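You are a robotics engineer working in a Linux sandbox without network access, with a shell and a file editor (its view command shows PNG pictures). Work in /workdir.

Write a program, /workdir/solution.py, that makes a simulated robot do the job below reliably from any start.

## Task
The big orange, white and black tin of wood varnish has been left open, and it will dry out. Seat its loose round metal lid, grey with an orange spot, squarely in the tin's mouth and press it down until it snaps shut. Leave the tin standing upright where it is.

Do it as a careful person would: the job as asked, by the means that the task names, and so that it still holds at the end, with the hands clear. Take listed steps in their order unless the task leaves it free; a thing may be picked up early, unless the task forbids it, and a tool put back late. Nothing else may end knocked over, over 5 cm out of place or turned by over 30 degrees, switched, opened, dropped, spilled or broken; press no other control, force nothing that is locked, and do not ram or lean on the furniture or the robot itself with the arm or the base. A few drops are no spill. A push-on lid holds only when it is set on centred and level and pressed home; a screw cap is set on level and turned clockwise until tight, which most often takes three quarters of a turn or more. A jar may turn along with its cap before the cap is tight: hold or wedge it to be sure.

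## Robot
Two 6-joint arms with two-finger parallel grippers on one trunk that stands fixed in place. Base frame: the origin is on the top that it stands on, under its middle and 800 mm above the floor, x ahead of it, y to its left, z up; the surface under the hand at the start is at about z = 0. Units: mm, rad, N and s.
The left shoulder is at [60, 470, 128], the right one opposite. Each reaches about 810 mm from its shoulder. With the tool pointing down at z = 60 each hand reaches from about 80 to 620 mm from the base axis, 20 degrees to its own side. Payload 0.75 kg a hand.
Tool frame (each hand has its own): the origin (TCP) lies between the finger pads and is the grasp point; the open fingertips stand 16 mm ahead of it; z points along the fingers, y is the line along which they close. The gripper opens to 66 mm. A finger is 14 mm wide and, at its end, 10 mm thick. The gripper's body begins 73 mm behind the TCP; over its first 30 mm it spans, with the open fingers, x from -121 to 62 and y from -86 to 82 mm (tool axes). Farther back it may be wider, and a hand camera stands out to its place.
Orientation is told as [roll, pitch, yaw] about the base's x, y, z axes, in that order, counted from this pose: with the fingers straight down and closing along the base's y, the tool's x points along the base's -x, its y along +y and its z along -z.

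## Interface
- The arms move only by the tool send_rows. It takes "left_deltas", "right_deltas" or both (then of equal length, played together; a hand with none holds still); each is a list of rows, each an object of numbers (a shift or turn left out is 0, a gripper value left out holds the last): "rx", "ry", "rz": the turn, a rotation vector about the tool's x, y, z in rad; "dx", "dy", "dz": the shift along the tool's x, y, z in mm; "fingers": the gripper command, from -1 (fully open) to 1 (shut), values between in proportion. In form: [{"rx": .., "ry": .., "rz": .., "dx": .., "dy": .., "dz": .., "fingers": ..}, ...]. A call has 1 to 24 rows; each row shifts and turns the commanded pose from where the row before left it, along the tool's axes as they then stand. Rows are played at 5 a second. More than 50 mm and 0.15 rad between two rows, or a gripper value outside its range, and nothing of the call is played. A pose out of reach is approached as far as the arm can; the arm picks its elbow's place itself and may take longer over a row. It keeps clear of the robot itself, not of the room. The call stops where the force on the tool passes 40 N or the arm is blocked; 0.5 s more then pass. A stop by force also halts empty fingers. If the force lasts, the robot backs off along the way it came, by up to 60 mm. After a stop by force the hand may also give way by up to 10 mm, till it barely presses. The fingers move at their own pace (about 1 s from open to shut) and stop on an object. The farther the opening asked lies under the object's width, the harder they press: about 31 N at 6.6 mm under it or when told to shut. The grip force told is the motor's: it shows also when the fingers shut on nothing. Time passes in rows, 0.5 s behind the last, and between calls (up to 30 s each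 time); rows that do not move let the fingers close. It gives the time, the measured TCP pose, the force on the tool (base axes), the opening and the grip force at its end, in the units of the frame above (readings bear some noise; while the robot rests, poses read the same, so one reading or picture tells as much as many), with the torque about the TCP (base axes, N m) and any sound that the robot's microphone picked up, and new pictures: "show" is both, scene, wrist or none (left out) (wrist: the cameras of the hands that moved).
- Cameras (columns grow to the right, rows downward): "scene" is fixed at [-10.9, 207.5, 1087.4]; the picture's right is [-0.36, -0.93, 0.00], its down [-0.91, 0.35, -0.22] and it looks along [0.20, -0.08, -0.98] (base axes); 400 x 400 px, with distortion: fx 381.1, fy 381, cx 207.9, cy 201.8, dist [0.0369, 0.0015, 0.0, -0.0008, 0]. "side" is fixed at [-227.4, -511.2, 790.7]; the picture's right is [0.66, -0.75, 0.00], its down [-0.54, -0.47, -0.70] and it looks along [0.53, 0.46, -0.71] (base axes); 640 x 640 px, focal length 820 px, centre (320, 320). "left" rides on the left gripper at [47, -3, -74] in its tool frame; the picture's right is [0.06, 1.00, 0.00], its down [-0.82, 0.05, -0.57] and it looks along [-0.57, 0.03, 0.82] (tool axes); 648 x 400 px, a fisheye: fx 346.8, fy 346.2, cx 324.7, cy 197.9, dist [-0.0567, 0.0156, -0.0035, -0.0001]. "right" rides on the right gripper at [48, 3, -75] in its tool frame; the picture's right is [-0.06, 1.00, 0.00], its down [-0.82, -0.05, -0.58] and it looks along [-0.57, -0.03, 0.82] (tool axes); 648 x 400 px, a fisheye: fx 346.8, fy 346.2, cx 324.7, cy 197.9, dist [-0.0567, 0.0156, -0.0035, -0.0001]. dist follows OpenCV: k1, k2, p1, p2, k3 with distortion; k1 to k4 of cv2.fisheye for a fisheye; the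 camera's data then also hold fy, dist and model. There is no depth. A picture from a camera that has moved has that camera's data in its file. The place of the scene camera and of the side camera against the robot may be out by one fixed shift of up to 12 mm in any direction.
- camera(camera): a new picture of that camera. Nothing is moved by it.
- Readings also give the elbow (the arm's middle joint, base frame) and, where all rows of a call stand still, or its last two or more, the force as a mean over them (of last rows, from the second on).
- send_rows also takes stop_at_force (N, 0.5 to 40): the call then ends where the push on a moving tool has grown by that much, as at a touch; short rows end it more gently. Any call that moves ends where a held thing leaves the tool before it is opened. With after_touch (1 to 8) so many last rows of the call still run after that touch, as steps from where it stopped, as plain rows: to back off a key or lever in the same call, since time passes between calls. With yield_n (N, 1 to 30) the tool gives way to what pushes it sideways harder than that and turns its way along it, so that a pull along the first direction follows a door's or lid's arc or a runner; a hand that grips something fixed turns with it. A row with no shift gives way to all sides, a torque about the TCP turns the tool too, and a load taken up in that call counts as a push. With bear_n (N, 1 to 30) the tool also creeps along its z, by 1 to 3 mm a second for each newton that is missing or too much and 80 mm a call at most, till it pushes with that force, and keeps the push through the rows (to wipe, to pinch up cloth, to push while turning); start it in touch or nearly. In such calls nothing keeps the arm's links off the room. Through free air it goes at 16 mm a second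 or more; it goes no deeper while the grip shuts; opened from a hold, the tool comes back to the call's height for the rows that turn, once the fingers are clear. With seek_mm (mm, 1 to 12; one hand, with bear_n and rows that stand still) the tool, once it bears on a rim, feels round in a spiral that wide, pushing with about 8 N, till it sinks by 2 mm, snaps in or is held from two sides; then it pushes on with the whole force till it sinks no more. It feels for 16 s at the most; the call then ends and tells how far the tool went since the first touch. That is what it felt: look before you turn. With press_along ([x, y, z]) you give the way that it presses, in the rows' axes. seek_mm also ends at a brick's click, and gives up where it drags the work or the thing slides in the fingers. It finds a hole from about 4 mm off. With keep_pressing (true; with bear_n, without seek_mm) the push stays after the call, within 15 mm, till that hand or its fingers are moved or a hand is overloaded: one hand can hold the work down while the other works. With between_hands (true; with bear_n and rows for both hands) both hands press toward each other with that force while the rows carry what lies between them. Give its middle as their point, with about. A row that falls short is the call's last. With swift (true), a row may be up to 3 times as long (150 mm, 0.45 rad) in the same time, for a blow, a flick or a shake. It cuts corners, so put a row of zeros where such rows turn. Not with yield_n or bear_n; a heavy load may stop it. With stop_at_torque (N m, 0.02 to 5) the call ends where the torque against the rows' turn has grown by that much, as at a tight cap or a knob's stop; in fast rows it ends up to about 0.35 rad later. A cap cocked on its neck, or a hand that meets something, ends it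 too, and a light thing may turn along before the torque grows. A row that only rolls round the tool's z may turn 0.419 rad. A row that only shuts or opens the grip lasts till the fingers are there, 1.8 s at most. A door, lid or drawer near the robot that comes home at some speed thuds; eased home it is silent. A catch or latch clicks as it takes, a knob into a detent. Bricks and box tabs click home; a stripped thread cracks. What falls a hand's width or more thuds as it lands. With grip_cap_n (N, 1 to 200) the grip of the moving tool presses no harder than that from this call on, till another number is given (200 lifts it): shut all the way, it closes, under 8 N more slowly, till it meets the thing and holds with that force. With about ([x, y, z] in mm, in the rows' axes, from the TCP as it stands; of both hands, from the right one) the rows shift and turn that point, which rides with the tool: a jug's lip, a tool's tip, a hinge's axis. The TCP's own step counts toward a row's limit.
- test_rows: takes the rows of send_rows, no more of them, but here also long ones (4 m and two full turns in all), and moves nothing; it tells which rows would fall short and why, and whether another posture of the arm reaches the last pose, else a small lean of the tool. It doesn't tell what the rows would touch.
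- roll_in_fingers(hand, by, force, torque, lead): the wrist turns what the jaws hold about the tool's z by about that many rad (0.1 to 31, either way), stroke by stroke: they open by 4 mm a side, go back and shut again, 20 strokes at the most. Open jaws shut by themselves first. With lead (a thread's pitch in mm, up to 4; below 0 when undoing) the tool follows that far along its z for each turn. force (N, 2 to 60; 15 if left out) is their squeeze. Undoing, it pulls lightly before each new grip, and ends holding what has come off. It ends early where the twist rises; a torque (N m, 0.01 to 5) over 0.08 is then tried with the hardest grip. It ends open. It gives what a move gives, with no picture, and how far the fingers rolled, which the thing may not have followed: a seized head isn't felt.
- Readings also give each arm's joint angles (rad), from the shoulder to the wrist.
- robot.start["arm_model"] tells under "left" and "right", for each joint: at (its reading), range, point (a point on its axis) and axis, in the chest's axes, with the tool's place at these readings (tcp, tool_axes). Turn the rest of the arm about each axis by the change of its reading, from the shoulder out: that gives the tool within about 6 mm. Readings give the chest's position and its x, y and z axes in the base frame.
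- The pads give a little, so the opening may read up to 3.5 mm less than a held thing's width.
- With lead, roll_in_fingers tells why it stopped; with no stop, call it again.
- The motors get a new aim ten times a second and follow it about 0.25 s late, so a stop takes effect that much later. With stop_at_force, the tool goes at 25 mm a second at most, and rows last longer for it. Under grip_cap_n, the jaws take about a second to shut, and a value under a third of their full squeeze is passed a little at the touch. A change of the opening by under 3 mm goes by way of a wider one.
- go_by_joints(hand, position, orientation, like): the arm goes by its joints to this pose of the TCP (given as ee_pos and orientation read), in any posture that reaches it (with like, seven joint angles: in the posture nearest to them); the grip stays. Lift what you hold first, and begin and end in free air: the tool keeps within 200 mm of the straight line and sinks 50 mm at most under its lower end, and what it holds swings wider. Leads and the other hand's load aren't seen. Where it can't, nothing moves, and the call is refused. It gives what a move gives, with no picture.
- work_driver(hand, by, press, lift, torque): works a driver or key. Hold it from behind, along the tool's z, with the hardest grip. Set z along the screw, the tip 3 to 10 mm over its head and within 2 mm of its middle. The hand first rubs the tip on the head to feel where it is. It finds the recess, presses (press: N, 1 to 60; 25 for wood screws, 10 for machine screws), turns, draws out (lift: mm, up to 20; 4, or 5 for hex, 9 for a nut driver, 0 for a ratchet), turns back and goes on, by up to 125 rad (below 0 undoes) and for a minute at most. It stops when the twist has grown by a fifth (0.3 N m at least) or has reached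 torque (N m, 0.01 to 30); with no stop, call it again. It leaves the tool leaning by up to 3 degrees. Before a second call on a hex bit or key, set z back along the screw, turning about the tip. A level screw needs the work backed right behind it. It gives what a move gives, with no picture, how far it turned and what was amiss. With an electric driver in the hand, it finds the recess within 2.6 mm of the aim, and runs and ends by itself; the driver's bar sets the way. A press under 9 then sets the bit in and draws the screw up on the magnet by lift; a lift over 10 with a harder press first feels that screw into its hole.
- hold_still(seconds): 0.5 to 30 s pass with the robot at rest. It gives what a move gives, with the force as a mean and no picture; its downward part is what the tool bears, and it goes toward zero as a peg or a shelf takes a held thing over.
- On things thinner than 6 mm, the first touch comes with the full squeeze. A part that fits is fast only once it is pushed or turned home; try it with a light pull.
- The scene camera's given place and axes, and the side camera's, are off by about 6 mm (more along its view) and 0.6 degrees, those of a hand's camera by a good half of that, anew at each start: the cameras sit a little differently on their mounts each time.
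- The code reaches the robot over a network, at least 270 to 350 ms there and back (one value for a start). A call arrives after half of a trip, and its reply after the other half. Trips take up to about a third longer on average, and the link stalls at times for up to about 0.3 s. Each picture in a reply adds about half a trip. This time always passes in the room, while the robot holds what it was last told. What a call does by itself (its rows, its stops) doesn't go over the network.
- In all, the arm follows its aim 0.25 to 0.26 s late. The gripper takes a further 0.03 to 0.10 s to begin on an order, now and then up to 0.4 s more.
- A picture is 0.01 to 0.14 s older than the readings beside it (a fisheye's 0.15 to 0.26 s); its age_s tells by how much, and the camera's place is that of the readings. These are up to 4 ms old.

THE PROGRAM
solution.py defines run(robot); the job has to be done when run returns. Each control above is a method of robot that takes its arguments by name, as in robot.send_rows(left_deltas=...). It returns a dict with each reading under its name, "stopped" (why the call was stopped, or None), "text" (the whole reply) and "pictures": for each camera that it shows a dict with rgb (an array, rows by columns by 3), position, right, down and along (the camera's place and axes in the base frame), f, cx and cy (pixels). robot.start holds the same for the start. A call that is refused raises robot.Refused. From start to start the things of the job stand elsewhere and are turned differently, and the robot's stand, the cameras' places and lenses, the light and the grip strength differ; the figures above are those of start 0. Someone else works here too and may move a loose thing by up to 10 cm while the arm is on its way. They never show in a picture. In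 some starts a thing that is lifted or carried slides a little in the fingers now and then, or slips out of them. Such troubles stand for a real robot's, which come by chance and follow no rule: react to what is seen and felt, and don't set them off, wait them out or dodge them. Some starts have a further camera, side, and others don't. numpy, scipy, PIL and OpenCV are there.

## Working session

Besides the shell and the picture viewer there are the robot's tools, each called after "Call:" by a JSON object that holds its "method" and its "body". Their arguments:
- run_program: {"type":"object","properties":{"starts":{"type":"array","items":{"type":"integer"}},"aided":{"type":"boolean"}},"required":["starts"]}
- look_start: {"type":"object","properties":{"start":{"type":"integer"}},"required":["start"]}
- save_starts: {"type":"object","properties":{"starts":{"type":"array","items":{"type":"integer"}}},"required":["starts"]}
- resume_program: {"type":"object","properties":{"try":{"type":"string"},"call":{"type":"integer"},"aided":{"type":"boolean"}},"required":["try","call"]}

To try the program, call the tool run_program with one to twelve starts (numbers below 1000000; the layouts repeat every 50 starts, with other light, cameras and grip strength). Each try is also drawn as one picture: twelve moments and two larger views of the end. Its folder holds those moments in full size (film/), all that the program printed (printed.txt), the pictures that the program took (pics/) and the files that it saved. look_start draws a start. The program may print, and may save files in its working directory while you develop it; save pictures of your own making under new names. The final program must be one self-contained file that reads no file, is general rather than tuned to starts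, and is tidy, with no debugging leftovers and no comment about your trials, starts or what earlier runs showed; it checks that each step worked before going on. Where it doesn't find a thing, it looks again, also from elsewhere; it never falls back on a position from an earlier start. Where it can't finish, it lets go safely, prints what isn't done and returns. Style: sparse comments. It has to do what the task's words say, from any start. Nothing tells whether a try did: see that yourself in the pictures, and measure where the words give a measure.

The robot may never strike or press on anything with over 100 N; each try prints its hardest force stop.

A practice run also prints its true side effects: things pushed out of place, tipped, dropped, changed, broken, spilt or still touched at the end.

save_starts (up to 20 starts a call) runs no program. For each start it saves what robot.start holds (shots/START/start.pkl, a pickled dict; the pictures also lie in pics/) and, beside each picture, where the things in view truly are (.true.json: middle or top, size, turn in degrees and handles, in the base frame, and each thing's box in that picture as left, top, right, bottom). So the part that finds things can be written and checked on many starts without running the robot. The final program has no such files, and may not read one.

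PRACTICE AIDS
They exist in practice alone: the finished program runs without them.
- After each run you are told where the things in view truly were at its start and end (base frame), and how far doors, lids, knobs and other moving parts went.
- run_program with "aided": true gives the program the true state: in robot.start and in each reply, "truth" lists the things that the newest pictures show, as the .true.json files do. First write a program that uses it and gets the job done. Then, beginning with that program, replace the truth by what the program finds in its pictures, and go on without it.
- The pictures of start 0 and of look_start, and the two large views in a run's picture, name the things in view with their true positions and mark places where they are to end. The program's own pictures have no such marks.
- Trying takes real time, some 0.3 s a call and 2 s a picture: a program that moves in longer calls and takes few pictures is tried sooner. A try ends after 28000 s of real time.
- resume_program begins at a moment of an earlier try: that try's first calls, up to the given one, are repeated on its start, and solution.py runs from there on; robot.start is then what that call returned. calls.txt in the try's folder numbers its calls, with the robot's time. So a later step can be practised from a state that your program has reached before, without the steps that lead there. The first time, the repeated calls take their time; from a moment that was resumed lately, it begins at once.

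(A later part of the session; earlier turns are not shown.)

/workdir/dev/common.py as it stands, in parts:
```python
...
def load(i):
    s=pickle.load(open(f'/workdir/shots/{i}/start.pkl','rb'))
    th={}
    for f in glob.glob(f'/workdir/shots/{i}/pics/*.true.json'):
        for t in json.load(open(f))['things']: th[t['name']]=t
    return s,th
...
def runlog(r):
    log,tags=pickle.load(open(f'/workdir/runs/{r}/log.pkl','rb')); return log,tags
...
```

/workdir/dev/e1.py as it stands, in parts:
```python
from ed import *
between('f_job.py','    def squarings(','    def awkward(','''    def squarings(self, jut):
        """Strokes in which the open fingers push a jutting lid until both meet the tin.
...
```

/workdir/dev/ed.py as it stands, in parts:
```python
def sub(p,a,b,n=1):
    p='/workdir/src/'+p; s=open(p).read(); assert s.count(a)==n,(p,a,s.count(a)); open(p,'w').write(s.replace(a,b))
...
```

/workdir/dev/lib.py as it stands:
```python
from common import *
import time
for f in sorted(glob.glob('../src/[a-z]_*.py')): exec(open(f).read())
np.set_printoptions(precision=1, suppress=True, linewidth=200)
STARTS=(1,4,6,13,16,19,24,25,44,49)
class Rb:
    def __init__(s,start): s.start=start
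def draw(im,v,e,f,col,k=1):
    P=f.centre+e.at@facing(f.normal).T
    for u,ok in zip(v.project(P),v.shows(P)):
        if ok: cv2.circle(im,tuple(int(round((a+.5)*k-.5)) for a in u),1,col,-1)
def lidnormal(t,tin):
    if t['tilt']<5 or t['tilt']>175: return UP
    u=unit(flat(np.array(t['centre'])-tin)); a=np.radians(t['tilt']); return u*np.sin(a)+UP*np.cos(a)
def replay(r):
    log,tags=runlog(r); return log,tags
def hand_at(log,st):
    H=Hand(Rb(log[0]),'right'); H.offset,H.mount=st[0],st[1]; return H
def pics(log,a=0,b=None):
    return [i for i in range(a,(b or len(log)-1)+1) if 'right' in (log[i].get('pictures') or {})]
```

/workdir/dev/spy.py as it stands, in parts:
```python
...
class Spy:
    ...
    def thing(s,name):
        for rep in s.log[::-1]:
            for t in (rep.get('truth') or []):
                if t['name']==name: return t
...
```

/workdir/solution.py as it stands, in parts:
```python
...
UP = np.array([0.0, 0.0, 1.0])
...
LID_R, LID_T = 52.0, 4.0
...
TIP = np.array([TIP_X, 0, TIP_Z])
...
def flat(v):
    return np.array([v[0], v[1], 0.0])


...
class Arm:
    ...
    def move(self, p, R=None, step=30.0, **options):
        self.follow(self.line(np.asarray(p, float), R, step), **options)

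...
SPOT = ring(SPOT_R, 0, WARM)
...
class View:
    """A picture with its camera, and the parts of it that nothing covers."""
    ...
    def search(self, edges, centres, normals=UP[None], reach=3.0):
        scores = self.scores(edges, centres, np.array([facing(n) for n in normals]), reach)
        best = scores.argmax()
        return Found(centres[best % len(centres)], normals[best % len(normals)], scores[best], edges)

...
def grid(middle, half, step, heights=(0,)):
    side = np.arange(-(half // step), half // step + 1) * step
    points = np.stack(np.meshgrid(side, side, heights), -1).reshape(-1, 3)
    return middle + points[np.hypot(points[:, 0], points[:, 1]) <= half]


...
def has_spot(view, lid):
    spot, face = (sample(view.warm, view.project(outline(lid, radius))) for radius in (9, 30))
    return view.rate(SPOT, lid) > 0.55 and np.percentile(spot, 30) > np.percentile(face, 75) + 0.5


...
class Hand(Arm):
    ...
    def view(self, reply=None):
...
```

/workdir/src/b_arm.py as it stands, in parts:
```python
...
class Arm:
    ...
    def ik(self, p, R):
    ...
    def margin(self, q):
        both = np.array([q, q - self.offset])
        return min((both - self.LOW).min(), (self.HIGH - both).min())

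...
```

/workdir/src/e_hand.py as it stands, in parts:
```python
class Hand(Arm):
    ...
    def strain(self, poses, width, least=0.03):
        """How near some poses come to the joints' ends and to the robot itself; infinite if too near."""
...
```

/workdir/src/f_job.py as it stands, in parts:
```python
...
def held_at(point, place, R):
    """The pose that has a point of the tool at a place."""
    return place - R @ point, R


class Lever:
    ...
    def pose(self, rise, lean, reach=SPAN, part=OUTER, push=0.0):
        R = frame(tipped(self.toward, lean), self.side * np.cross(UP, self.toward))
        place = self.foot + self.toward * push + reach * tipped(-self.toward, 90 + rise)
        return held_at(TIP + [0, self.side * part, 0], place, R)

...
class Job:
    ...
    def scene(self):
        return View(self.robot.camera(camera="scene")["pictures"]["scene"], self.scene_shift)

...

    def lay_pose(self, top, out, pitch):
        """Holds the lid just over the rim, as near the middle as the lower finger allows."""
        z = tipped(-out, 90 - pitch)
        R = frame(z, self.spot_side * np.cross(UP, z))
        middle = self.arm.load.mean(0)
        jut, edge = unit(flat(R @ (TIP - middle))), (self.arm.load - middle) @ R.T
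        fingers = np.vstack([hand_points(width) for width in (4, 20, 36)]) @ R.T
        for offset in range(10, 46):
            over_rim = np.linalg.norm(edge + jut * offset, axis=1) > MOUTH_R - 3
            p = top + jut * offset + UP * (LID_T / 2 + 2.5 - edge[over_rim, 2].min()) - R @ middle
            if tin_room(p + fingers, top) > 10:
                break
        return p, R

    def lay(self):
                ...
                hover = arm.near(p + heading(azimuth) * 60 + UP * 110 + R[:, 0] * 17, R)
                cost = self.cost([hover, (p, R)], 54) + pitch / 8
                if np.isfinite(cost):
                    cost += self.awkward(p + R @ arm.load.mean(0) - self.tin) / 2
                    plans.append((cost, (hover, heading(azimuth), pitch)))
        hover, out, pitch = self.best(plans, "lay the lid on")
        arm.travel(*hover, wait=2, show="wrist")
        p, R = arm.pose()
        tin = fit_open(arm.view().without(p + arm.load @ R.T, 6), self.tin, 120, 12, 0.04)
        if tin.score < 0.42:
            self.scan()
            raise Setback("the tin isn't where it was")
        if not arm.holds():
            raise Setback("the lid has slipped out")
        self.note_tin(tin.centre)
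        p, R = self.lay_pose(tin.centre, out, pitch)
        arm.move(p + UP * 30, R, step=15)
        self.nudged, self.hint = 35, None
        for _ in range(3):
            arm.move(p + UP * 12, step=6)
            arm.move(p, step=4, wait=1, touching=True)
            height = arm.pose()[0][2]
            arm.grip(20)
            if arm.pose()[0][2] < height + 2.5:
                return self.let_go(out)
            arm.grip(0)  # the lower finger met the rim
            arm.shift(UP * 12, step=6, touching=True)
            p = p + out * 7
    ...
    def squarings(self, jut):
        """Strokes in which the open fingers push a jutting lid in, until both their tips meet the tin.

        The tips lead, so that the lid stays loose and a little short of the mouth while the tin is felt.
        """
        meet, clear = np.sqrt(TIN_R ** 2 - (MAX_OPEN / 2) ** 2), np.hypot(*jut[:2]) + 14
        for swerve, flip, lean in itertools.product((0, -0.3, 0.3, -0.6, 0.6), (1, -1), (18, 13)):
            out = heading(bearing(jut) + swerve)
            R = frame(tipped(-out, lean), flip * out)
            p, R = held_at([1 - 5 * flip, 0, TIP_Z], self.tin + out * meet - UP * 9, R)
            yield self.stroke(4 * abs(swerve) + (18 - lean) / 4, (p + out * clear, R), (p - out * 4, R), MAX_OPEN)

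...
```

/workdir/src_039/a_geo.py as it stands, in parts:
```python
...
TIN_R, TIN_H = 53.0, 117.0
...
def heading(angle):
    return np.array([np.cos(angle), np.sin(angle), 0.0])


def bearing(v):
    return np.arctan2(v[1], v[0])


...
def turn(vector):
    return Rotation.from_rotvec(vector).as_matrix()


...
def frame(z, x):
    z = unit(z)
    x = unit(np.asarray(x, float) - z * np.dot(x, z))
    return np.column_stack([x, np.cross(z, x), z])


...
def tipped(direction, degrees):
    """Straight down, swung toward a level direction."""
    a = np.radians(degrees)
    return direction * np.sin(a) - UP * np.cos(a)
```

```bash
cd /workdir/dev; cat ed.py; cat b.sh; python3 - <<'EOF'
from ed import *
sub('f_job.py','(1, -1), (18, 13)):','(1, -1), (13, 9)):')
sub('f_job.py','(18 - lean) / 4','(13 - lean) / 4')
sub('f_job.py','self.tin, 120, 12, 0.04)\n        if tin.score < 0.42','self.tin, 120, 3, 0.04)\n        if tin.score < 0.42')
sub('f_job.py','''        p, R = self.lay_pose(tin.centre, out, pitch)
        arm.move(p + UP * 30, R, step=15)
''','''        p, R = self.lay_pose(tin.centre, out, pitch)
        arm.move(p + UP * 35, R, step=15)
        self.find_held()
        p, R = self.lay_pose(tin.centre, out, pitch)
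''')
sub('f_job.py','''    def lay_pose(self, top, out, pitch):''','''    def find_held(self):
        """Finds the lid in the fingers, where it may have slid."""
        (p, R), view = self.arm.pose(), self.scene()
        places = TIP + grid(np.zeros(3), LID_R + 8, 2)[:, [0, 2, 1]]
        lid = view.search(SPOT, p + places @ R.T, R[None, :, 1] * self.spot_side)
        slid = (lid.centre - p) @ R - self.arm.load.mean(0)
        if has_spot(view, lid) and np.linalg.norm(slid) > 6:
            self.arm.load = self.arm.load + slid

    def lay_pose(self, top, out, pitch):''')
EOF
cat > spy2.py <<'EOF'


_fh=Job.find_held
def _fh2(self):
    b=self.robot; before=self.arm.load.mean(0); n=len(b.log)
    _fh(self)
    (p,R)=self.arm.pose(); view=View(b.log[-1]['pictures']['scene'],self.scene_shift)
    places = TIP + grid(np.zeros(3), LID_R + 8, 2)[:, [0, 2, 1]]
    lid = view.search(SPOT, p + places @ R.T, R[None, :, 1] * self.spot_side)
    m='held nominal %s slid %s sc %.2f %s rel %s'%(before,(lid.centre-p)@R-before,lid.score,has_spot(view,lid),lid.centre-self.tin)
    T,L=b.thing('wood varnish tin'),b.thing('lid')
    if T and L: m+=' true %s'%(np.array(L['centre'])-flat(T['centre'])-UP*117)
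    b.lines.append(m); print(m)
Job.find_held=_fh2
EOF
./b.sh spy.py spy2.py; tail -5 ../solution.py
```

```text
def sub(p,a,b,n=1):
    p='/workdir/src/'+p; s=open(p).read(); assert s.count(a)==n,(p,a,s.count(a)); open(p,'w').write(s.replace(a,b))
def between(p,a,b,new):
    p='/workdir/src/'+p; s=open(p).read(); i=s.index(a); j=s.index(b,i) if b else len(s); open(p,'w').write(s[:i]+new+s[j:])
#!/bin/bash
# b.sh [extra dev files]: builds solution.py from src/ plus dev extras
cd /workdir/dev; cat ../src/[a-z]_*.py "$@" > /workdir/solution.py; python3 -m py_compile /workdir/solution.py
    m='held nominal %s slid %s sc %.2f %s rel %s'%(before,(lid.centre-p)@R-before,lid.score,has_spot(view,lid),lid.centre-self.tin)
    T,L=b.thing('wood varnish tin'),b.thing('lid')
    if T and L: m+=' true %s'%(np.array(L['centre'])-flat(T['centre'])-UP*117)
    b.lines.append(m); print(m)
Job.find_held=_fh2
```

```bash
cd /workdir/dev; cat > q20.py <<'EOF'
from lib import *
log,tags=runlog('042_start26112')
J=Job(Rb(log[0])); t=[t for t in tags if t[0]=='put_back'][0]
J.arm.offset=t[3][0]; J.tin=t[3][2]; print(J.tin)
way=np.array([21.,-17,0])
for tin,way in ((J.tin,way),(J.tin+way*.4,way*.6),(np.array([50,-120,117.]),np.array([15,0,0.]))):
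  print(tin,way)
  for arm in (J.arm,J.idle):
    for swerve in (0,-.35,.35,-.7,.7,-1,1):
        out=[]
        for lean in (0,12,24):
            n=''
            for roll in np.arange(8)*np.pi/4:
                ahead = heading(bearing(way) + swerve)
                R = frame(tipped(-ahead, lean), turn(UP * roll) @ ahead)
                p, R = held_at(TIP, tin - ahead * (TIN_R + 6 + lean / 4) - UP * 14, R)
                start, end = p - ahead * 17, p + ahead * (way @ ahead)
                poses=[(start+UP*45,R),(start,R),(end,R)]
                m=min(arm.margin(arm.ik(*q)) for q in poses)
                n+='j' if m<.03 else 'p' if not np.isfinite(arm.strain(poses,0)) else 'O'
            out.append(n)
        print(arm.side[0],swerve,*out)
EOF
python3 q20.py
```

```text
[  33.5 -102.7  117. ]
[  33.5 -102.7  117. ] [ 21. -17.   0.]
r 0 pppjpppp pppjpppp pppjpppp
r -0.35 pppppppp pppppppp pppjpppp
r 0.35 pppppppp pppppppp ppjppppp
r -0.7 ppppjppp ppppjppp ppppjppp
r 0.7 ppjppppp ppjOpppp ppjOpppp
r -1 ppppjppp ppppjppp pppppppp
r 1 pOjppppp pOOppppp pOOppppp
l 0 pppppppp jjjjjjjj jjjjjjjj
l -0.35 pppppppj jjjjjjjj jjjjjjjj
l 0.35 jjjjjjjj jjjjjjjj jjjjjjjj
l -0.7 pppppppp jjjjjjjj jjjjjjjj
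l 0.7 jjjjjjjj jjjjjjjj jjjjjjjj
l -1 jppppppp jjjjjjjj jjjjjjjj
l 1 jjjjjjjj jjjjjjjj jjjjjjjj
[  41.9 -109.5  117. ] [ 12.6 -10.2   0. ]
r 0 pppjpppp pppjpppp pppjpppp
r -0.35 pppppppp pppppppp pppjpppp
r 0.35 pppppppp pppppppp ppjOpppp
r -0.7 ppppjppp ppppjppp ppppjppp
r 0.7 ppjOpppp ppjOpppp ppjOpppp
r -1 ppppjppp ppppjppp ppppjOOp
r 1 OOjOOOpO OOOOOOpp OOOOOOpp
l 0 pppppppp jjjjjjjj jjjjjjjj
l -0.35 pppppppj jjjjjjjj jjjjjjjj
l 0.35 jjjjjjjj jjjjjjjj jjjjjjjj
l -0.7 pppppppp jjjjjjjj jjjjjjjj
l 0.7 jjjjjjjj jjjjjjjj jjjjjjjj
l -1 jppppppp jjjjjjjj jjjjjjjj
l 1 jjjjjjjj jjjjjjjj jjjjjjjj
[  50. -120.  117.] [15.  0.  0.]
r 0 ppjOpppp ppjOpppp ppjOpppp
r -0.35 pppppppp ppOOpppp ppjOOpOp
r 0.35 OOjOOOpO OOOOOOpO OjOOOOpO
r -0.7 pppjpppp pppjpppp pppjOppO
r 0.7 OOOOOOOO OjOOOppO OjOOOppO
r -1 pppppppp pppjpppp pOpjOOpp
r 1 OjOOOOOO OjOOOpOO OOOOOppO
l 0 jjjjjjjj jjjjjjjj jjjjjjjj
l -0.35 jjjjjjjj jjjjjjjj jjjjjjjj
l 0.35 jjjjjjjj jjjjjjjj jjjjjjjj
l -0.7 pjjjjjpj jjjjjjjj jjjjjjjj
l 0.7 jjjjjjjj jjjjjjjj jjjjjjjj
l -1 pppppppj jjjjjjjj jjjjjjjj
l 1 jjjjjjjj jjjjjjjj jjjjjjjj
```

Call:
{"method": "run_program", "body": {"starts": [25805,27001,27113,27214,27320,27425,27529,27643,27745,26221], "aided": true}}

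```text
start 25805: the program ran to its end; ended at 390 s after 135 calls; force stops 1, the hardest at 40 N; side effects: none; picture: runs/043_start25805/film.png
truly, at the start (base frame, mm): wood varnish tin middle [181.0, 38.0, 59.0], turned -139.0 degrees; lid of the blue paint middle [350.0, 195.0, 45.0], turned 180.0 degrees; lid of the green paint middle [270.0, 195.0, 45.0], turned 180.0 degrees; lid of the red paint middle [430.0, 195.0, 45.0], turned 180.0 degrees; pot of blue paint middle [350.0, 195.0, 24.0], turned 180.0 degrees; pot of green paint middle [270.0, 195.0, 24.0], turned 180.0 degrees; pot of red paint middle [430.0, 195.0, 24.0], turned 180.0 degrees; lid middle [214.0, -25.0, 49.0], turned -159.0 degrees; red elbow wire middle [557.0, -2.0, 147.0]; rinsing glass middle [265.0, 305.0, 46.0], turned 180.0 degrees; stirring stick middle [480.0, 145.0, 2.0], turned -4.0 degrees; teach arm upper link middle [563.0, 8.0, 127.0], turned to -0.0 degrees (shut 0.0, open 60.0); teach arm fore link middle [554.0, -18.0, 90.0], turned to 0.0 degrees (shut 0.0, open 100.0); red art brush middle [425.0, 265.0, 5.0], turned 3.0 degrees; red wrist wire middle [540.0, -6.0, 48.0]; blue art brush middle [430.0, 305.0, 5.0], turned -3.0 degrees
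truly, at the end (base frame, mm): wood varnish tin middle [182.0, 36.0, 59.0], turned -138.0 degrees; model table middle [310.0, 425.0, 51.0], turned 172.0 degrees; paint mixing cup middle [260.0, 535.0, 23.0], turned 180.0 degrees; model stool middle [480.0, 390.0, 38.0], turned -168.0 degrees; rinsing glass middle [265.0, 305.0, 46.0], turned 180.0 degrees; plywood offcut middle [410.0, 595.0, 5.0], turned -145.0 degrees; beeswax block middle [275.0, 640.0, 11.0], turned -85.0 degrees; small wooden chair middle [627.0, -431.0, 165.0], turned 174.0 degrees; blue art brush middle [430.0, 305.0, 5.0], turned -3.0 degrees; plywood offcut middle [385.0, 650.0, 5.0], turned 160.0 degrees; lid of the blue paint middle [350.0, 195.0, 45.0], turned 180.0 degrees; lid of the green paint middle [270.0, 195.0, 45.0], turned 180.0 degrees; red art brush middle [425.0, 265.0, 5.0], turned 3.0 degrees; lid of the red paint middle [430.0, 195.0, 45.0], turned 180.0 degrees; pot of blue paint middle [350.0, 195.0, 24.0], turned 180.0 degrees; pot of green paint middle [270.0, 195.0, 24.0], turned 180.0 degrees
truly, parts that move: teach arm upper link turns from 0 (shut) to 60 (open) degrees: -0 at the start, -0 to -0 on the way, -0 at the end; teach arm fore link turns from 0 (shut) to 100 (open) degrees: 0 at the start, 0 to 0 on the way, 0 at the end; teach arm hand turns from 0 (shut) to 110 (open) degrees: 0 at the start, 0 to 0 on the way, 0 at the end; teach arm swivel turns from 0 (shut) to -45 (open) degrees: -0 at the start, -0 to -0 on the way, -0 at the end; turntable plate turns from 0 (shut) to 90 (open) degrees: 0 at the start, 0 to 0 on the way, 0 at the end
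held nominal [29.5  0.  40. ] slid [-6.  0. -9.] sc 0.92 True rel [ 36.2 -18.7  54.4] true [ 30. -17.  48.]
STOP 39 stopped in row 10 (right hand): the force on the tool passed its limit at 40 N (the readings are fro
Setback: the arm was stopped: stopped in row 10 (right hand): the force on the tool passed its limit at 40 N (the readings are from after the stop); the commanded pose is now the measured one
held nominal [ 3.5  0.  47. ] slid [-12.  -0.  -2.] sc 0.92 True rel [-10.1 -32.7  44.4] true [ -7. -28.  37.]
The lid is shut.
take lay cent drag rais lay cent pres put_

start 27001: the program ran to its end; ended at 188 s after 65 calls; force stops 0; side effects: none; picture: runs/043_start27001/film.png
truly, at the start (base frame, mm): wood varnish tin middle [204.0, -254.0, 59.0], turned -124.0 degrees; model table middle [310.0, 325.0, 51.0], turned 172.0 degrees; plywood offcut middle [410.0, 495.0, 5.0], turned -145.0 degrees; plywood offcut middle [385.0, 550.0, 5.0], turned 160.0 degrees; paint mixing cup middle [260.0, 435.0, 23.0], turned 180.0 degrees; model stool middle [480.0, 290.0, 38.0], turned -168.0 degrees; lid middle [201.0, -180.0, 49.0], turned -180.0 degrees; beeswax block middle [275.0, 540.0, 11.0], turned -85.0 degrees; battery charger middle [520.0, 550.0, 14.0], turned -90.0 degrees; sanding block middle [425.0, 660.0, 15.0], turned -176.0 degrees; sponge middle [275.0, 655.0, 16.0]; battery charger plug middle [628.0, 665.0, 78.0], turned -90.0 degrees; grey elbow wire middle [555.0, -106.0, 146.0]; battery charger cord middle [574.0, 642.0, 11.0]; teach arm fore link middle [554.0, -118.0, 90.0], turned to 0.0 degrees (shut 0.0, open 100.0); teach arm upper link middle [563.0, -92.0, 127.0], turned to -0.0 degrees (shut 0.0,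 open 60.0)
truly, at the end (base frame, mm): wood varnish tin middle [204.0, -251.0, 59.0], turned -123.0 degrees; model table middle [310.0, 325.0, 51.0], turned 172.0 degrees; paint mixing cup middle [260.0, 435.0, 23.0], turned 180.0 degrees; lid middle [204.0, -251.0, 119.0], turned 136.0 degrees; beeswax block middle [275.0, 540.0, 11.0], turned -85.0 degrees; plywood offcut middle [410.0, 495.0, 5.0], turned -145.0 degrees; plywood offcut middle [385.0, 550.0, 5.0], turned 160.0 degrees; model stool middle [480.0, 290.0, 38.0], turned -168.0 degrees; small wooden chair middle [627.0, -531.0, 165.0], turned 174.0 degrees; sponge middle [275.0, 655.0, 16.0]; rinsing glass middle [265.0, 205.0, 46.0], turned 180.0 degrees; battery charger middle [520.0, 550.0, 14.0], turned -90.0 degrees; sanding block middle [425.0, 660.0, 15.0], turned -176.0 degrees; turntable plate middle [623.0, -541.0, 72.0], turned to 0.0 degrees (shut 0.0, open 90.0); blue art brush middle [430.0, 205.0, 5.0], turned -3.0 degrees; red art brush middle [425.0, 165.0, 5.0], turned 3.0 degrees
truly, parts that move: teach arm fore link turns from 0 (shut) to 100 (open) degrees: 0 at the start, 0 to 0 on the way, 0 at the end; teach arm upper link turns from 0 (shut) to 60 (open) degrees: -0 at the start, -0 to -0 on the way, -0 at the end; turntable plate turns from 0 (shut) to 90 (open) degrees: 0 at the start, 0 to 0 on the way, 0 at the end; teach arm hand turns from 0 (shut) to 110 (open) degrees: 0 at the start, 0 to 0 on the way, 0 at the end
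held nominal [-22.5   0.   40. ] slid [ 2.  0. -9.] sc 0.92 True rel [-27.7  26.1  50.1] true [-22.  27.  45.]
The lid is shut.
take lay cent pres put_

start 27113: the program ran to its end; ended at 154 s after 56 calls; force stops 0; side effects: none; picture: runs/043_start27113/film.png
truly, at the start (base frame, mm): wood varnish tin middle [131.0, -101.0, 59.0], turned -42.0 degrees; plywood offcut middle [410.0, 495.0, 5.0], turned -145.0 degrees; model table middle [310.0, 325.0, 51.0], turned 172.0 degrees; plywood offcut middle [385.0, 550.0, 5.0], turned 160.0 degrees; paint mixing cup middle [260.0, 435.0, 23.0], turned 180.0 degrees; beeswax block middle [275.0, 540.0, 11.0], turned -85.0 degrees; battery charger middle [520.0, 550.0, 14.0], turned -90.0 degrees; model stool middle [480.0, 290.0, 38.0], turned -168.0 degrees; sanding block middle [425.0, 660.0, 15.0], turned -176.0 degrees; sponge middle [275.0, 655.0, 16.0]; battery charger cord middle [574.0, 642.0, 11.0]; battery charger plug middle [628.0, 665.0, 78.0], turned -90.0 degrees; charging lead middle [603.0, 310.0, 2.0]; blue art brush middle [430.0, 205.0, 5.0], turned -3.0 degrees; rinsing glass middle [265.0, 205.0, 46.0], turned 180.0 degrees; red art brush middle [425.0, 165.0, 5.0], turned 3.0 degrees
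truly, at the end (base frame, mm): wood varnish tin middle [131.0, -98.0, 59.0], turned -42.0 degrees; model table middle [310.0, 325.0, 51.0], turned 172.0 degrees; paint mixing cup middle [260.0, 435.0, 23.0], turned 180.0 degrees; beeswax block middle [275.0, 540.0, 11.0], turned -85.0 degrees; plywood offcut middle [410.0, 495.0, 5.0], turned -145.0 degrees; plywood offcut middle [385.0, 550.0, 5.0], turned 160.0 degrees; model stool middle [480.0, 290.0, 38.0], turned -168.0 degrees; sponge middle [275.0, 655.0, 16.0]; small wooden chair middle [627.0, -531.0, 165.0], turned 174.0 degrees; rinsing glass middle [265.0, 205.0, 46.0], turned 180.0 degrees; battery charger middle [520.0, 550.0, 14.0], turned -90.0 degrees; sanding block middle [425.0, 660.0, 15.0], turned -176.0 degrees; turntable plate middle [623.0, -541.0, 72.0], turned to 0.0 degrees (shut 0.0, open 90.0); blue art brush middle [430.0, 205.0, 5.0], turned -3.0 degrees; lid middle [131.0, -98.0, 119.0], turned 67.0 degrees; red art brush middle [425.0, 165.0, 5.0], turned 3.0 degrees
truly, parts that move: turntable plate turns from 0 (shut) to 90 (open) degrees: 0 at the start, 0 to 0 on the way, 0 at the end; teach arm fore link turns from 0 (shut) to 100 (open) degrees: 0 at the start, 0 to 0 on the way, 0 at the end; teach arm upper link turns from 0 (shut) to 60 (open) degrees: -0 at the start, -0 to -0 on the way, -0 at the end; teach arm hand turns from 0 (shut) to 110 (open) degrees: 0 at the start, 0 to 0 on the way, 0 at the end; teach arm swivel turns from 0 (shut) to -45 (open) degrees: -0 at the start, -0 to -0 on the way, -0 at the end
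held nominal [36.9  0.  34.8] slid [-15.4  -0.   10.2] sc 0.92 True rel [-25.3 -31.4  47.3] true [-22. -30.  43.]
The lid is shut.
take lay cent pres

start 27214: the program ran to its end; ended at 191 s after 67 calls; force stops 0; side effects: none; picture: runs/043_start27214/film.png
truly, at the start (base frame, mm): wood varnish tin middle [158.0, -190.0, 59.0], turned -92.0 degrees; model table middle [310.0, 375.0, 51.0], turned 172.0 degrees; model stool middle [480.0, 340.0, 38.0], turned -168.0 degrees; plywood offcut middle [410.0, 545.0, 5.0], turned -145.0 degrees; paint mixing cup middle [260.0, 485.0, 23.0], turned 180.0 degrees; plywood offcut middle [385.0, 600.0, 5.0], turned 160.0 degrees; beeswax block middle [275.0, 590.0, 11.0], turned -85.0 degrees; battery charger middle [520.0, 600.0, 14.0], turned -90.0 degrees; small wooden chair middle [627.0, -481.0, 165.0], turned 174.0 degrees; rinsing glass middle [265.0, 255.0, 46.0], turned 180.0 degrees; blue art brush middle [430.0, 255.0, 5.0], turned -3.0 degrees; sanding block middle [425.0, 710.0, 15.0], turned -176.0 degrees; charging lead middle [603.0, 360.0, 2.0]; sponge middle [275.0, 705.0, 16.0]; turntable plate middle [623.0, -491.0, 72.0], turned to 0.0 degrees (shut 0.0, open 90.0); red art brush middle [425.0, 215.0, 5.0], turned 3.0 degrees
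truly, at the end (base frame, mm): wood varnish tin middle [159.0, -192.0, 59.0], turned -93.0 degrees; model table middle [310.0, 375.0, 51.0], turned 172.0 degrees; paint mixing cup middle [260.0, 485.0, 23.0], turned 180.0 degrees; model stool middle [480.0, 340.0, 38.0], turned -168.0 degrees; beeswax block middle [275.0, 590.0, 11.0], turned -85.0 degrees; plywood offcut middle [410.0, 545.0, 5.0], turned -145.0 degrees; rinsing glass middle [265.0, 255.0, 46.0], turned 180.0 degrees; small wooden chair middle [627.0, -481.0, 165.0], turned 174.0 degrees; lid middle [159.0, -192.0, 119.0], turned 167.0 degrees; plywood offcut middle [385.0, 600.0, 5.0], turned 160.0 degrees; blue art brush middle [430.0, 255.0, 5.0], turned -3.0 degrees; turntable plate middle [623.0, -491.0, 72.0], turned to 0.0 degrees (shut 0.0, open 90.0); sponge middle [275.0, 705.0, 16.0]; battery charger middle [520.0, 600.0, 14.0], turned -90.0 degrees; lid of the green paint middle [270.0, 145.0, 45.0], turned 180.0 degrees; lid of the blue paint middle [350.0, 145.0, 45.0], turned 180.0 degrees
truly, parts that move: turntable plate turns from 0 (shut) to 90 (open) degrees: 0 at the start, 0 to 0 on the way, 0 at the end; teach arm fore link turns from 0 (shut) to 100 (open) degrees: 0 at the start, 0 to 0 on the way, 0 at the end; teach arm upper link turns from 0 (shut) to 60 (open) degrees: -0 at the start, -0 to -0 on the way, -0 at the end; teach arm hand turns from 0 (shut) to 110 (open) degrees: 0 at the start, 0 to 0 on the way, 0 at the end
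held nominal [-22.5   0.   40. ] slid [-6.  0.  1.] sc 0.92 True rel [-22.   11.   47.2] true [-13.  14.  41.]
The lid is shut.
take lay cent pres put_

start 27320: the program ran to its end; ended at 206 s after 73 calls; force stops 0; side effects: none; picture: runs/043_start27320/film.png
truly, at the start (base frame, mm): wood varnish tin middle [141.0, -183.0, 59.0], turned 177.0 degrees; model table middle [310.0, 375.0, 51.0], turned 172.0 degrees; plywood offcut middle [410.0, 545.0, 5.0], turned -145.0 degrees; model stool middle [480.0, 340.0, 38.0], turned -168.0 degrees; paint mixing cup middle [260.0, 485.0, 23.0], turned -180.0 degrees; plywood offcut middle [385.0, 600.0, 5.0], turned 160.0 degrees; beeswax block middle [275.0, 590.0, 11.0], turned -85.0 degrees; battery charger middle [520.0, 600.0, 14.0], turned -90.0 degrees; blue art brush middle [430.0, 255.0, 5.0], turned -3.0 degrees; rinsing glass middle [265.0, 255.0, 46.0], turned 180.0 degrees; sanding block middle [425.0, 710.0, 15.0], turned -176.0 degrees; charging lead middle [602.0, 360.0, 2.0]; sponge middle [275.0, 705.0, 16.0]; red art brush middle [425.0, 215.0, 5.0], turned 3.0 degrees; battery charger cord middle [574.0, 692.0, 11.0]; battery charger plug middle [628.0, 715.0, 78.0], turned -90.0 degrees
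truly, at the end (base frame, mm): wood varnish tin middle [133.0, -186.0, 59.0], turned 172.0 degrees; model table middle [310.0, 375.0, 51.0], turned 172.0 degrees; paint mixing cup middle [260.0, 485.0, 23.0], turned -180.0 degrees; model stool middle [480.0, 340.0, 38.0], turned -168.0 degrees; beeswax block middle [275.0, 590.0, 11.0], turned -85.0 degrees; plywood offcut middle [410.0, 545.0, 5.0], turned -145.0 degrees; rinsing glass middle [265.0, 255.0, 46.0], turned 180.0 degrees; plywood offcut middle [385.0, 600.0, 5.0], turned 160.0 degrees; small wooden chair middle [627.0, -481.0, 165.0], turned 174.0 degrees; lid middle [133.0, -186.0, 119.0], turned 152.0 degrees; blue art brush middle [430.0, 255.0, 5.0], turned -3.0 degrees; turntable plate middle [624.0, -491.0, 72.0], turned to 0.0 degrees (shut 0.0, open 90.0); sponge middle [275.0, 705.0, 16.0]; battery charger middle [520.0, 600.0, 14.0], turned -90.0 degrees; lid of the green paint middle [270.0, 145.0, 45.0], turned 180.0 degrees; lid of the blue paint middle [350.0, 145.0, 45.0], turned 180.0 degrees
truly, parts that move: turntable plate turns from 0 (shut) to 90 (open) degrees: 0 at the start, 0 to 0 on the way, 0 at the end; teach arm fore link turns from 0 (shut) to 100 (open) degrees: 0 at the start, 0 to 0 on the way, 0 at the end; teach arm upper link turns from 0 (shut) to 60 (open) degrees: -0 at the start, -0 to -0 on the way, -0 at the end; teach arm hand turns from 0 (shut) to 110 (open) degrees: 0 at the start, 0 to 0 on the way, 0 at the end
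held nominal [21.3  0.  43.9] slid [-33.8   0.   11.1] sc 0.92 True rel [52.2 13.  44.8] true [50. 14. 38.]
The lid is shut.
take lay cent cent pres put_

start 27425: the program ran to its end; ended at 164 s after 58 calls; force stops 0; side effects: none; picture: runs/043_start27425/film.png
truly, at the start (base frame, mm): wood varnish tin middle [115.0, -180.0, 59.0], turned -104.0 degrees; plywood offcut middle [410.0, 445.0, 5.0], turned -145.0 degrees; plywood offcut middle [385.0, 500.0, 5.0], turned 160.0 degrees; model table middle [310.0, 275.0, 51.0], turned 172.0 degrees; battery charger middle [520.0, 500.0, 14.0], turned -90.0 degrees; beeswax block middle [275.0, 490.0, 11.0], turned -85.0 degrees; sanding block middle [425.0, 610.0, 15.0], turned -176.0 degrees; paint mixing cup middle [260.0, 385.0, 23.0], turned -180.0 degrees; sponge middle [275.0, 605.0, 16.0]; model stool middle [480.0, 240.0, 38.0], turned -168.0 degrees; battery charger plug middle [628.0, 615.0, 78.0], turned -90.0 degrees; lid middle [176.0, -167.0, 51.0], turned 127.0 degrees; battery charger cord middle [574.0, 592.0, 11.0]; grey elbow wire middle [555.0, -156.0, 146.0]; red elbow wire middle [557.0, -152.0, 147.0]; green elbow wire middle [557.0, -150.0, 142.0]
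truly, at the end (base frame, mm): wood varnish tin middle [119.0, -186.0, 59.0], turned -104.0 degrees; model table middle [310.0, 275.0, 51.0], turned 172.0 degrees; paint mixing cup middle [260.0, 385.0, 23.0], turned -180.0 degrees; beeswax block middle [275.0, 490.0, 11.0], turned -85.0 degrees; plywood offcut middle [385.0, 500.0, 5.0], turned 160.0 degrees; plywood offcut middle [410.0, 445.0, 5.0], turned -145.0 degrees; sponge middle [275.0, 605.0, 16.0]; sanding block middle [425.0, 610.0, 15.0], turned -176.0 degrees; battery charger middle [520.0, 500.0, 14.0], turned -90.0 degrees; small wooden chair middle [627.0, -581.0, 165.0], turned 174.0 degrees; model stool middle [480.0, 240.0, 38.0], turned -168.0 degrees; lid middle [119.0, -186.0, 119.0], turned -128.0 degrees; rinsing glass middle [265.0, 155.0, 46.0], turned 180.0 degrees; turntable plate middle [624.0, -591.0, 72.0], turned to 0.0 degrees (shut 0.0, open 90.0); grey elbow wire middle [555.0, -156.0, 146.0]; red elbow wire middle [557.0, -152.0, 147.0]
truly, parts that move: teach arm fore link turns from 0 (shut) to 100 (open) degrees: 0 at the start, 0 to 0 on the way, 0 at the end; teach arm upper link turns from 0 (shut) to 60 (open) degrees: -0 at the start, -0 to -0 on the way, -0 at the end; turntable plate turns from 0 (shut) to 90 (open) degrees: 0 at the start, 0 to 0 on the way, 0 at the end
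held nominal [36.9  0.  34.8] slid [-5.4 -0.  -5.8] sc 0.92 True rel [-30.6  18.1  50.9] true [-22.  20.  44.]
The lid is shut.
take lay cent pres

start 27529: the program ran to its end; ended at 180 s after 63 calls; force stops 0; side effects: none; picture: runs/043_start27529/film.png
truly, at the start (base frame, mm): wood varnish tin middle [200.0, -12.0, 59.0], turned -23.0 degrees; lid of the blue paint middle [350.0, 145.0, 45.0], turned 180.0 degrees; lid of the green paint middle [270.0, 145.0, 45.0], turned 180.0 degrees; lid of the red paint middle [430.0, 145.0, 45.0], turned 180.0 degrees; pot of blue paint middle [350.0, 145.0, 24.0], turned 180.0 degrees; pot of green paint middle [270.0, 145.0, 24.0], turned 180.0 degrees; pot of red paint middle [430.0, 145.0, 24.0], turned 180.0 degrees; stirring stick middle [480.0, 95.0, 2.0], turned -4.0 degrees; red elbow wire middle [557.0, -52.0, 147.0]; green elbow wire middle [557.0, -51.0, 142.0]; teach arm upper link middle [563.0, -42.0, 127.0], turned to -0.0 degrees (shut 0.0, open 60.0); rinsing glass middle [265.0, 255.0, 46.0], turned 180.0 degrees; red art brush middle [425.0, 215.0, 5.0], turned 3.0 degrees; lid middle [207.0, -86.0, 48.0], turned -175.0 degrees; teach arm fore link middle [554.0, -68.0, 90.0], turned to 0.0 degrees (shut 0.0, open 100.0); teach arm swivel middle [587.0, -17.0, 85.0], turned to -0.0 degrees (shut 0.0, open -45.0)
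truly, at the end (base frame, mm): wood varnish tin middle [199.0, -10.0, 59.0], turned -22.0 degrees; model table middle [310.0, 375.0, 51.0], turned 172.0 degrees; paint mixing cup middle [260.0, 485.0, 23.0], turned 180.0 degrees; beeswax block middle [275.0, 590.0, 11.0], turned -85.0 degrees; model stool middle [480.0, 340.0, 38.0], turned -168.0 degrees; plywood offcut middle [410.0, 545.0, 5.0], turned -145.0 degrees; rinsing glass middle [265.0, 255.0, 46.0], turned 180.0 degrees; plywood offcut middle [385.0, 600.0, 5.0], turned 160.0 degrees; small wooden chair middle [627.0, -481.0, 165.0], turned 174.0 degrees; sponge middle [275.0, 705.0, 16.0]; turntable plate middle [623.0, -491.0, 72.0], turned to 0.0 degrees (shut 0.0, open 90.0); blue art brush middle [430.0, 255.0, 5.0], turned -3.0 degrees; battery charger middle [520.0, 600.0, 14.0], turned -90.0 degrees; sanding block middle [425.0, 710.0, 15.0], turned -176.0 degrees; lid of the green paint middle [270.0, 145.0, 45.0], turned 180.0 degrees; lid of the blue paint middle [350.0, 145.0, 45.0], turned 180.0 degrees
truly, parts that move: teach arm upper link turns from 0 (shut) to 60 (open) degrees: -0 at the start, -0 to -0 on the way, -0 at the end; teach arm fore link turns from 0 (shut) to 100 (open) degrees: 0 at the start, 0 to 0 on the way, 0 at the end; teach arm swivel turns from 0 (shut) to -45 (open) degrees: -0 at the start, -0 to -0 on the way, -0 at the end; turntable plate turns from 0 (shut) to 90 (open) degrees: 0 at the start, 0 to 0 on the way, 0 at the end; teach arm hand turns from 0 (shut) to 110 (open) degrees: 0 at the start, 0 to 0 on the way, 0 at the end
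held nominal [-22.5   0.   40. ] slid [ -6.  -0. -13.] sc 0.92 True rel [ -9.1 -34.9  51.7] true [  0. -32.  44.]
The lid is shut.
take lay cent pres

start 27643: the program ran to its end; ended at 199 s after 72 calls; force stops 0; side effects: none; picture: runs/043_start27643/film.png
truly, at the start (base frame, mm): wood varnish tin middle [153.0, -29.0, 59.0], turned -147.0 degrees; lid middle [202.0, -66.0, 51.0], turned -139.0 degrees; lid of the green paint middle [270.0, 145.0, 45.0], turned 180.0 degrees; lid of the blue paint middle [350.0, 145.0, 45.0], turned 180.0 degrees; pot of green paint middle [270.0, 145.0, 24.0], turned 180.0 degrees; pot of blue paint middle [350.0, 145.0, 24.0], turned 180.0 degrees; lid of the red paint middle [430.0, 145.0, 45.0], turned 180.0 degrees; pot of red paint middle [430.0, 145.0, 24.0], turned 180.0 degrees; teach arm upper link middle [563.0, -42.0, 127.0], turned to -0.0 degrees (shut 0.0, open 60.0); stirring stick middle [480.0, 95.0, 2.0], turned -4.0 degrees; teach arm fore link middle [554.0, -68.0, 90.0], turned to 0.0 degrees (shut 0.0, open 100.0); rinsing glass middle [265.0, 255.0, 46.0], turned 180.0 degrees; red wrist wire middle [540.0, -56.0, 48.0]; teach arm hand middle [549.0, -51.0, 38.0], turned to 0.0 degrees (shut 0.0, open 110.0); teach arm swivel middle [587.0, -17.0, 85.0], turned to -0.0 degrees (shut 0.0, open -45.0); red art brush middle [425.0, 215.0, 5.0], turned 3.0 degrees
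truly, at the end (base frame, mm): wood varnish tin middle [157.0, -31.0, 59.0], turned -146.0 degrees; model table middle [310.0, 375.0, 51.0], turned 172.0 degrees; paint mixing cup middle [260.0, 485.0, 23.0], turned 180.0 degrees; model stool middle [480.0, 340.0, 38.0], turned -168.0 degrees; rinsing glass middle [265.0, 255.0, 46.0], turned 180.0 degrees; plywood offcut middle [385.0, 600.0, 5.0], turned 160.0 degrees; small wooden chair middle [627.0, -481.0, 165.0], turned 174.0 degrees; blue art brush middle [430.0, 255.0, 5.0], turned -3.0 degrees; turntable plate middle [623.0, -491.0, 72.0], turned to 0.0 degrees (shut 0.0, open 90.0); sanding block middle [425.0, 710.0, 15.0], turned -176.0 degrees; lid of the green paint middle [270.0, 145.0, 45.0], turned 180.0 degrees; lid of the blue paint middle [350.0, 145.0, 45.0], turned 180.0 degrees; red art brush middle [425.0, 215.0, 5.0], turned 3.0 degrees; lid of the red paint middle [430.0, 145.0, 45.0], turned 180.0 degrees; pot of green paint middle [270.0, 145.0, 24.0], turned 180.0 degrees; pot of blue paint middle [350.0, 145.0, 24.0], turned 180.0 degrees
truly, parts that move: teach arm upper link turns from 0 (shut) to 60 (open) degrees: -0 at the start, -0 to -0 on the way, -0 at the end; teach arm fore link turns from 0 (shut) to 100 (open) degrees: 0 at the start, 0 to 0 on the way, 0 at the end; teach arm hand turns from 0 (shut) to 110 (open) degrees: 0 at the start, 0 to 0 on the way, 0 at the end; teach arm swivel turns from 0 (shut) to -45 (open) degrees: -0 at the start, -0 to -0 on the way, -0 at the end; turntable plate turns from 0 (shut) to 90 (open) degrees: 0 at the start, 0 to 0 on the way, 0 at the end
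held nominal [-22.5   0.   40. ] slid [-10.   0.  -7.] sc 0.92 True rel [ -9.3 -26.8  48. ] true [  1. -28.  44.]
The lid is shut.
take lay cent pres put_

start 27745: the program ran to its end; ended at 188 s after 68 calls; force stops 0; side effects: none; picture: runs/043_start27745/film.png
truly, at the start (base frame, mm): wood varnish tin middle [117.0, -78.0, 59.0], turned 98.0 degrees; model table middle [310.0, 375.0, 51.0], turned 172.0 degrees; plywood offcut middle [410.0, 545.0, 5.0], turned -145.0 degrees; model stool middle [480.0, 340.0, 38.0], turned -168.0 degrees; paint mixing cup middle [260.0, 485.0, 23.0], turned 180.0 degrees; plywood offcut middle [385.0, 600.0, 5.0], turned 160.0 degrees; beeswax block middle [275.0, 590.0, 11.0], turned -85.0 degrees; battery charger middle [520.0, 600.0, 14.0], turned -90.0 degrees; blue art brush middle [430.0, 255.0, 5.0], turned -3.0 degrees; rinsing glass middle [265.0, 255.0, 46.0], turned 180.0 degrees; sanding block middle [425.0, 710.0, 15.0], turned -176.0 degrees; charging lead middle [603.0, 360.0, 2.0]; sponge middle [275.0, 705.0, 16.0]; red art brush middle [425.0, 215.0, 5.0], turned 3.0 degrees; small wooden chair middle [627.0, -481.0, 165.0], turned 174.0 degrees; lid of the red paint middle [430.0, 145.0, 45.0], turned 180.0 degrees
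truly, at the end (base frame, mm): wood varnish tin middle [120.0, -75.0, 59.0], turned 98.0 degrees; model table middle [310.0, 375.0, 51.0], turned 172.0 degrees; paint mixing cup middle [260.0, 485.0, 23.0], turned 180.0 degrees; model stool middle [480.0, 340.0, 38.0], turned -168.0 degrees; beeswax block middle [275.0, 590.0, 11.0], turned -85.0 degrees; plywood offcut middle [410.0, 545.0, 5.0], turned -145.0 degrees; rinsing glass middle [265.0, 255.0, 46.0], turned 180.0 degrees; small wooden chair middle [627.0, -481.0, 165.0], turned 174.0 degrees; plywood offcut middle [385.0, 600.0, 5.0], turned 160.0 degrees; blue art brush middle [430.0, 255.0, 5.0], turned -3.0 degrees; turntable plate middle [623.0, -491.0, 72.0], turned to 0.0 degrees (shut 0.0, open 90.0); sponge middle [275.0, 705.0, 16.0]; battery charger middle [520.0, 600.0, 14.0], turned -90.0 degrees; lid of the green paint middle [270.0, 145.0, 45.0], turned 180.0 degrees; lid of the blue paint middle [350.0, 145.0, 45.0], turned 180.0 degrees; red art brush middle [425.0, 215.0, 5.0], turned 3.0 degrees
truly, parts that move: turntable plate turns from 0 (shut) to 90 (open) degrees: 0 at the start, 0 to 0 on the way, 0 at the end; teach arm fore link turns from 0 (shut) to 100 (open) degrees: 0 at the start, 0 to 0 on the way, 0 at the end; teach arm upper link turns from 0 (shut) to 60 (open) degrees: -0 at the start, -0 to -0 on the way, -0 at the end; teach arm hand turns from 0 (shut) to 110 (open) degrees: 0 at the start, 0 to 0 on the way, 0 at the end
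held nominal [36.9  0.  34.8] slid [-3.4 -0.  -5.8] sc 0.92 True rel [36.8 -0.7 52.6] true [34.  3. 47.]
The lid is shut.
take lay cent pres put_

start 26221: the program ran to its end; ended at 203 s after 83 calls; force stops 0; side effects: none; picture: runs/043_start26221/film.png
truly, at the start (base frame, mm): wood varnish tin middle [86.0, -235.0, 59.0], turned -101.0 degrees; sanding block middle [425.0, 510.0, 15.0], turned -176.0 degrees; plywood offcut middle [385.0, 400.0, 5.0], turned 160.0 degrees; sponge middle [275.0, 505.0, 16.0]; plywood offcut middle [410.0, 345.0, 5.0], turned -145.0 degrees; battery charger middle [520.0, 400.0, 14.0], turned -90.0 degrees; beeswax block middle [275.0, 390.0, 11.0], turned -85.0 degrees; battery charger plug middle [628.0, 515.0, 78.0], turned -90.0 degrees; battery charger cord middle [574.0, 492.0, 11.0]; paint mixing cup middle [260.0, 285.0, 23.0], turned -180.0 degrees; model table middle [310.0, 175.0, 51.0], turned 172.0 degrees; lid middle [200.0, -305.0, 2.0], turned 180.0 degrees; model stool middle [480.0, 140.0, 38.0], turned -168.0 degrees; teach arm upper link middle [563.0, -242.0, 127.0], turned to -0.0 degrees (shut 0.0, open 60.0); teach arm fore link middle [554.0, -267.0, 90.0], turned to 0.0 degrees (shut 0.0, open 100.0); charging lead middle [602.0, 160.0, 2.0]
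truly, at the end (base frame, mm): wood varnish tin middle [86.0, -236.0, 59.0], turned -108.0 degrees; sponge middle [275.0, 505.0, 16.0]; beeswax block middle [275.0, 390.0, 11.0], turned -85.0 degrees; plywood offcut middle [385.0, 400.0, 5.0], turned 160.0 degrees; sanding block middle [425.0, 510.0, 15.0], turned -176.0 degrees; paint mixing cup middle [260.0, 285.0, 23.0], turned -180.0 degrees; plywood offcut middle [410.0, 345.0, 5.0], turned -145.0 degrees; lid middle [86.0, -236.0, 119.0], turned -175.0 degrees; model table middle [310.0, 175.0, 51.0], turned 172.0 degrees; battery charger middle [520.0, 400.0, 14.0], turned -90.0 degrees; teach arm upper link middle [563.0, -242.0, 127.0], turned to -0.0 degrees (shut 0.0, open 60.0); teach arm fore link middle [554.0, -267.0, 90.0], turned to 0.0 degrees (shut 0.0, open 100.0); battery charger plug middle [628.0, 515.0, 78.0], turned -90.0 degrees; battery charger cord middle [574.0, 492.0, 11.0]; teach arm hand middle [549.0, -251.0, 38.0], turned to 0.0 degrees (shut 0.0, open 110.0); teach arm swivel middle [587.0, -217.0, 85.0], turned to -0.0 degrees (shut 0.0, open -45.0)
truly, parts that move: teach arm upper link turns from 0 (shut) to 60 (open) degrees: -0 at the start, -0 to -0 on the way, -0 at the end; teach arm fore link turns from 0 (shut) to 100 (open) degrees: 0 at the start, 0 to 0 on the way, 0 at the end; teach arm hand turns from 0 (shut) to 110 (open) degrees: 0 at the start, 0 to 0 on the way, 0 at the end; teach arm swivel turns from 0 (shut) to -45 (open) degrees: -0 at the start, -0 to -0 on the way, -0 at the end
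held nominal [ 3.5  0.  47. ] slid [2. 0. 0.] sc 0.92 True rel [ 27.4 -16.8  47.4] true [ 25. -18.  42.]
The lid is shut.
drag rais lay cent pres put_
```

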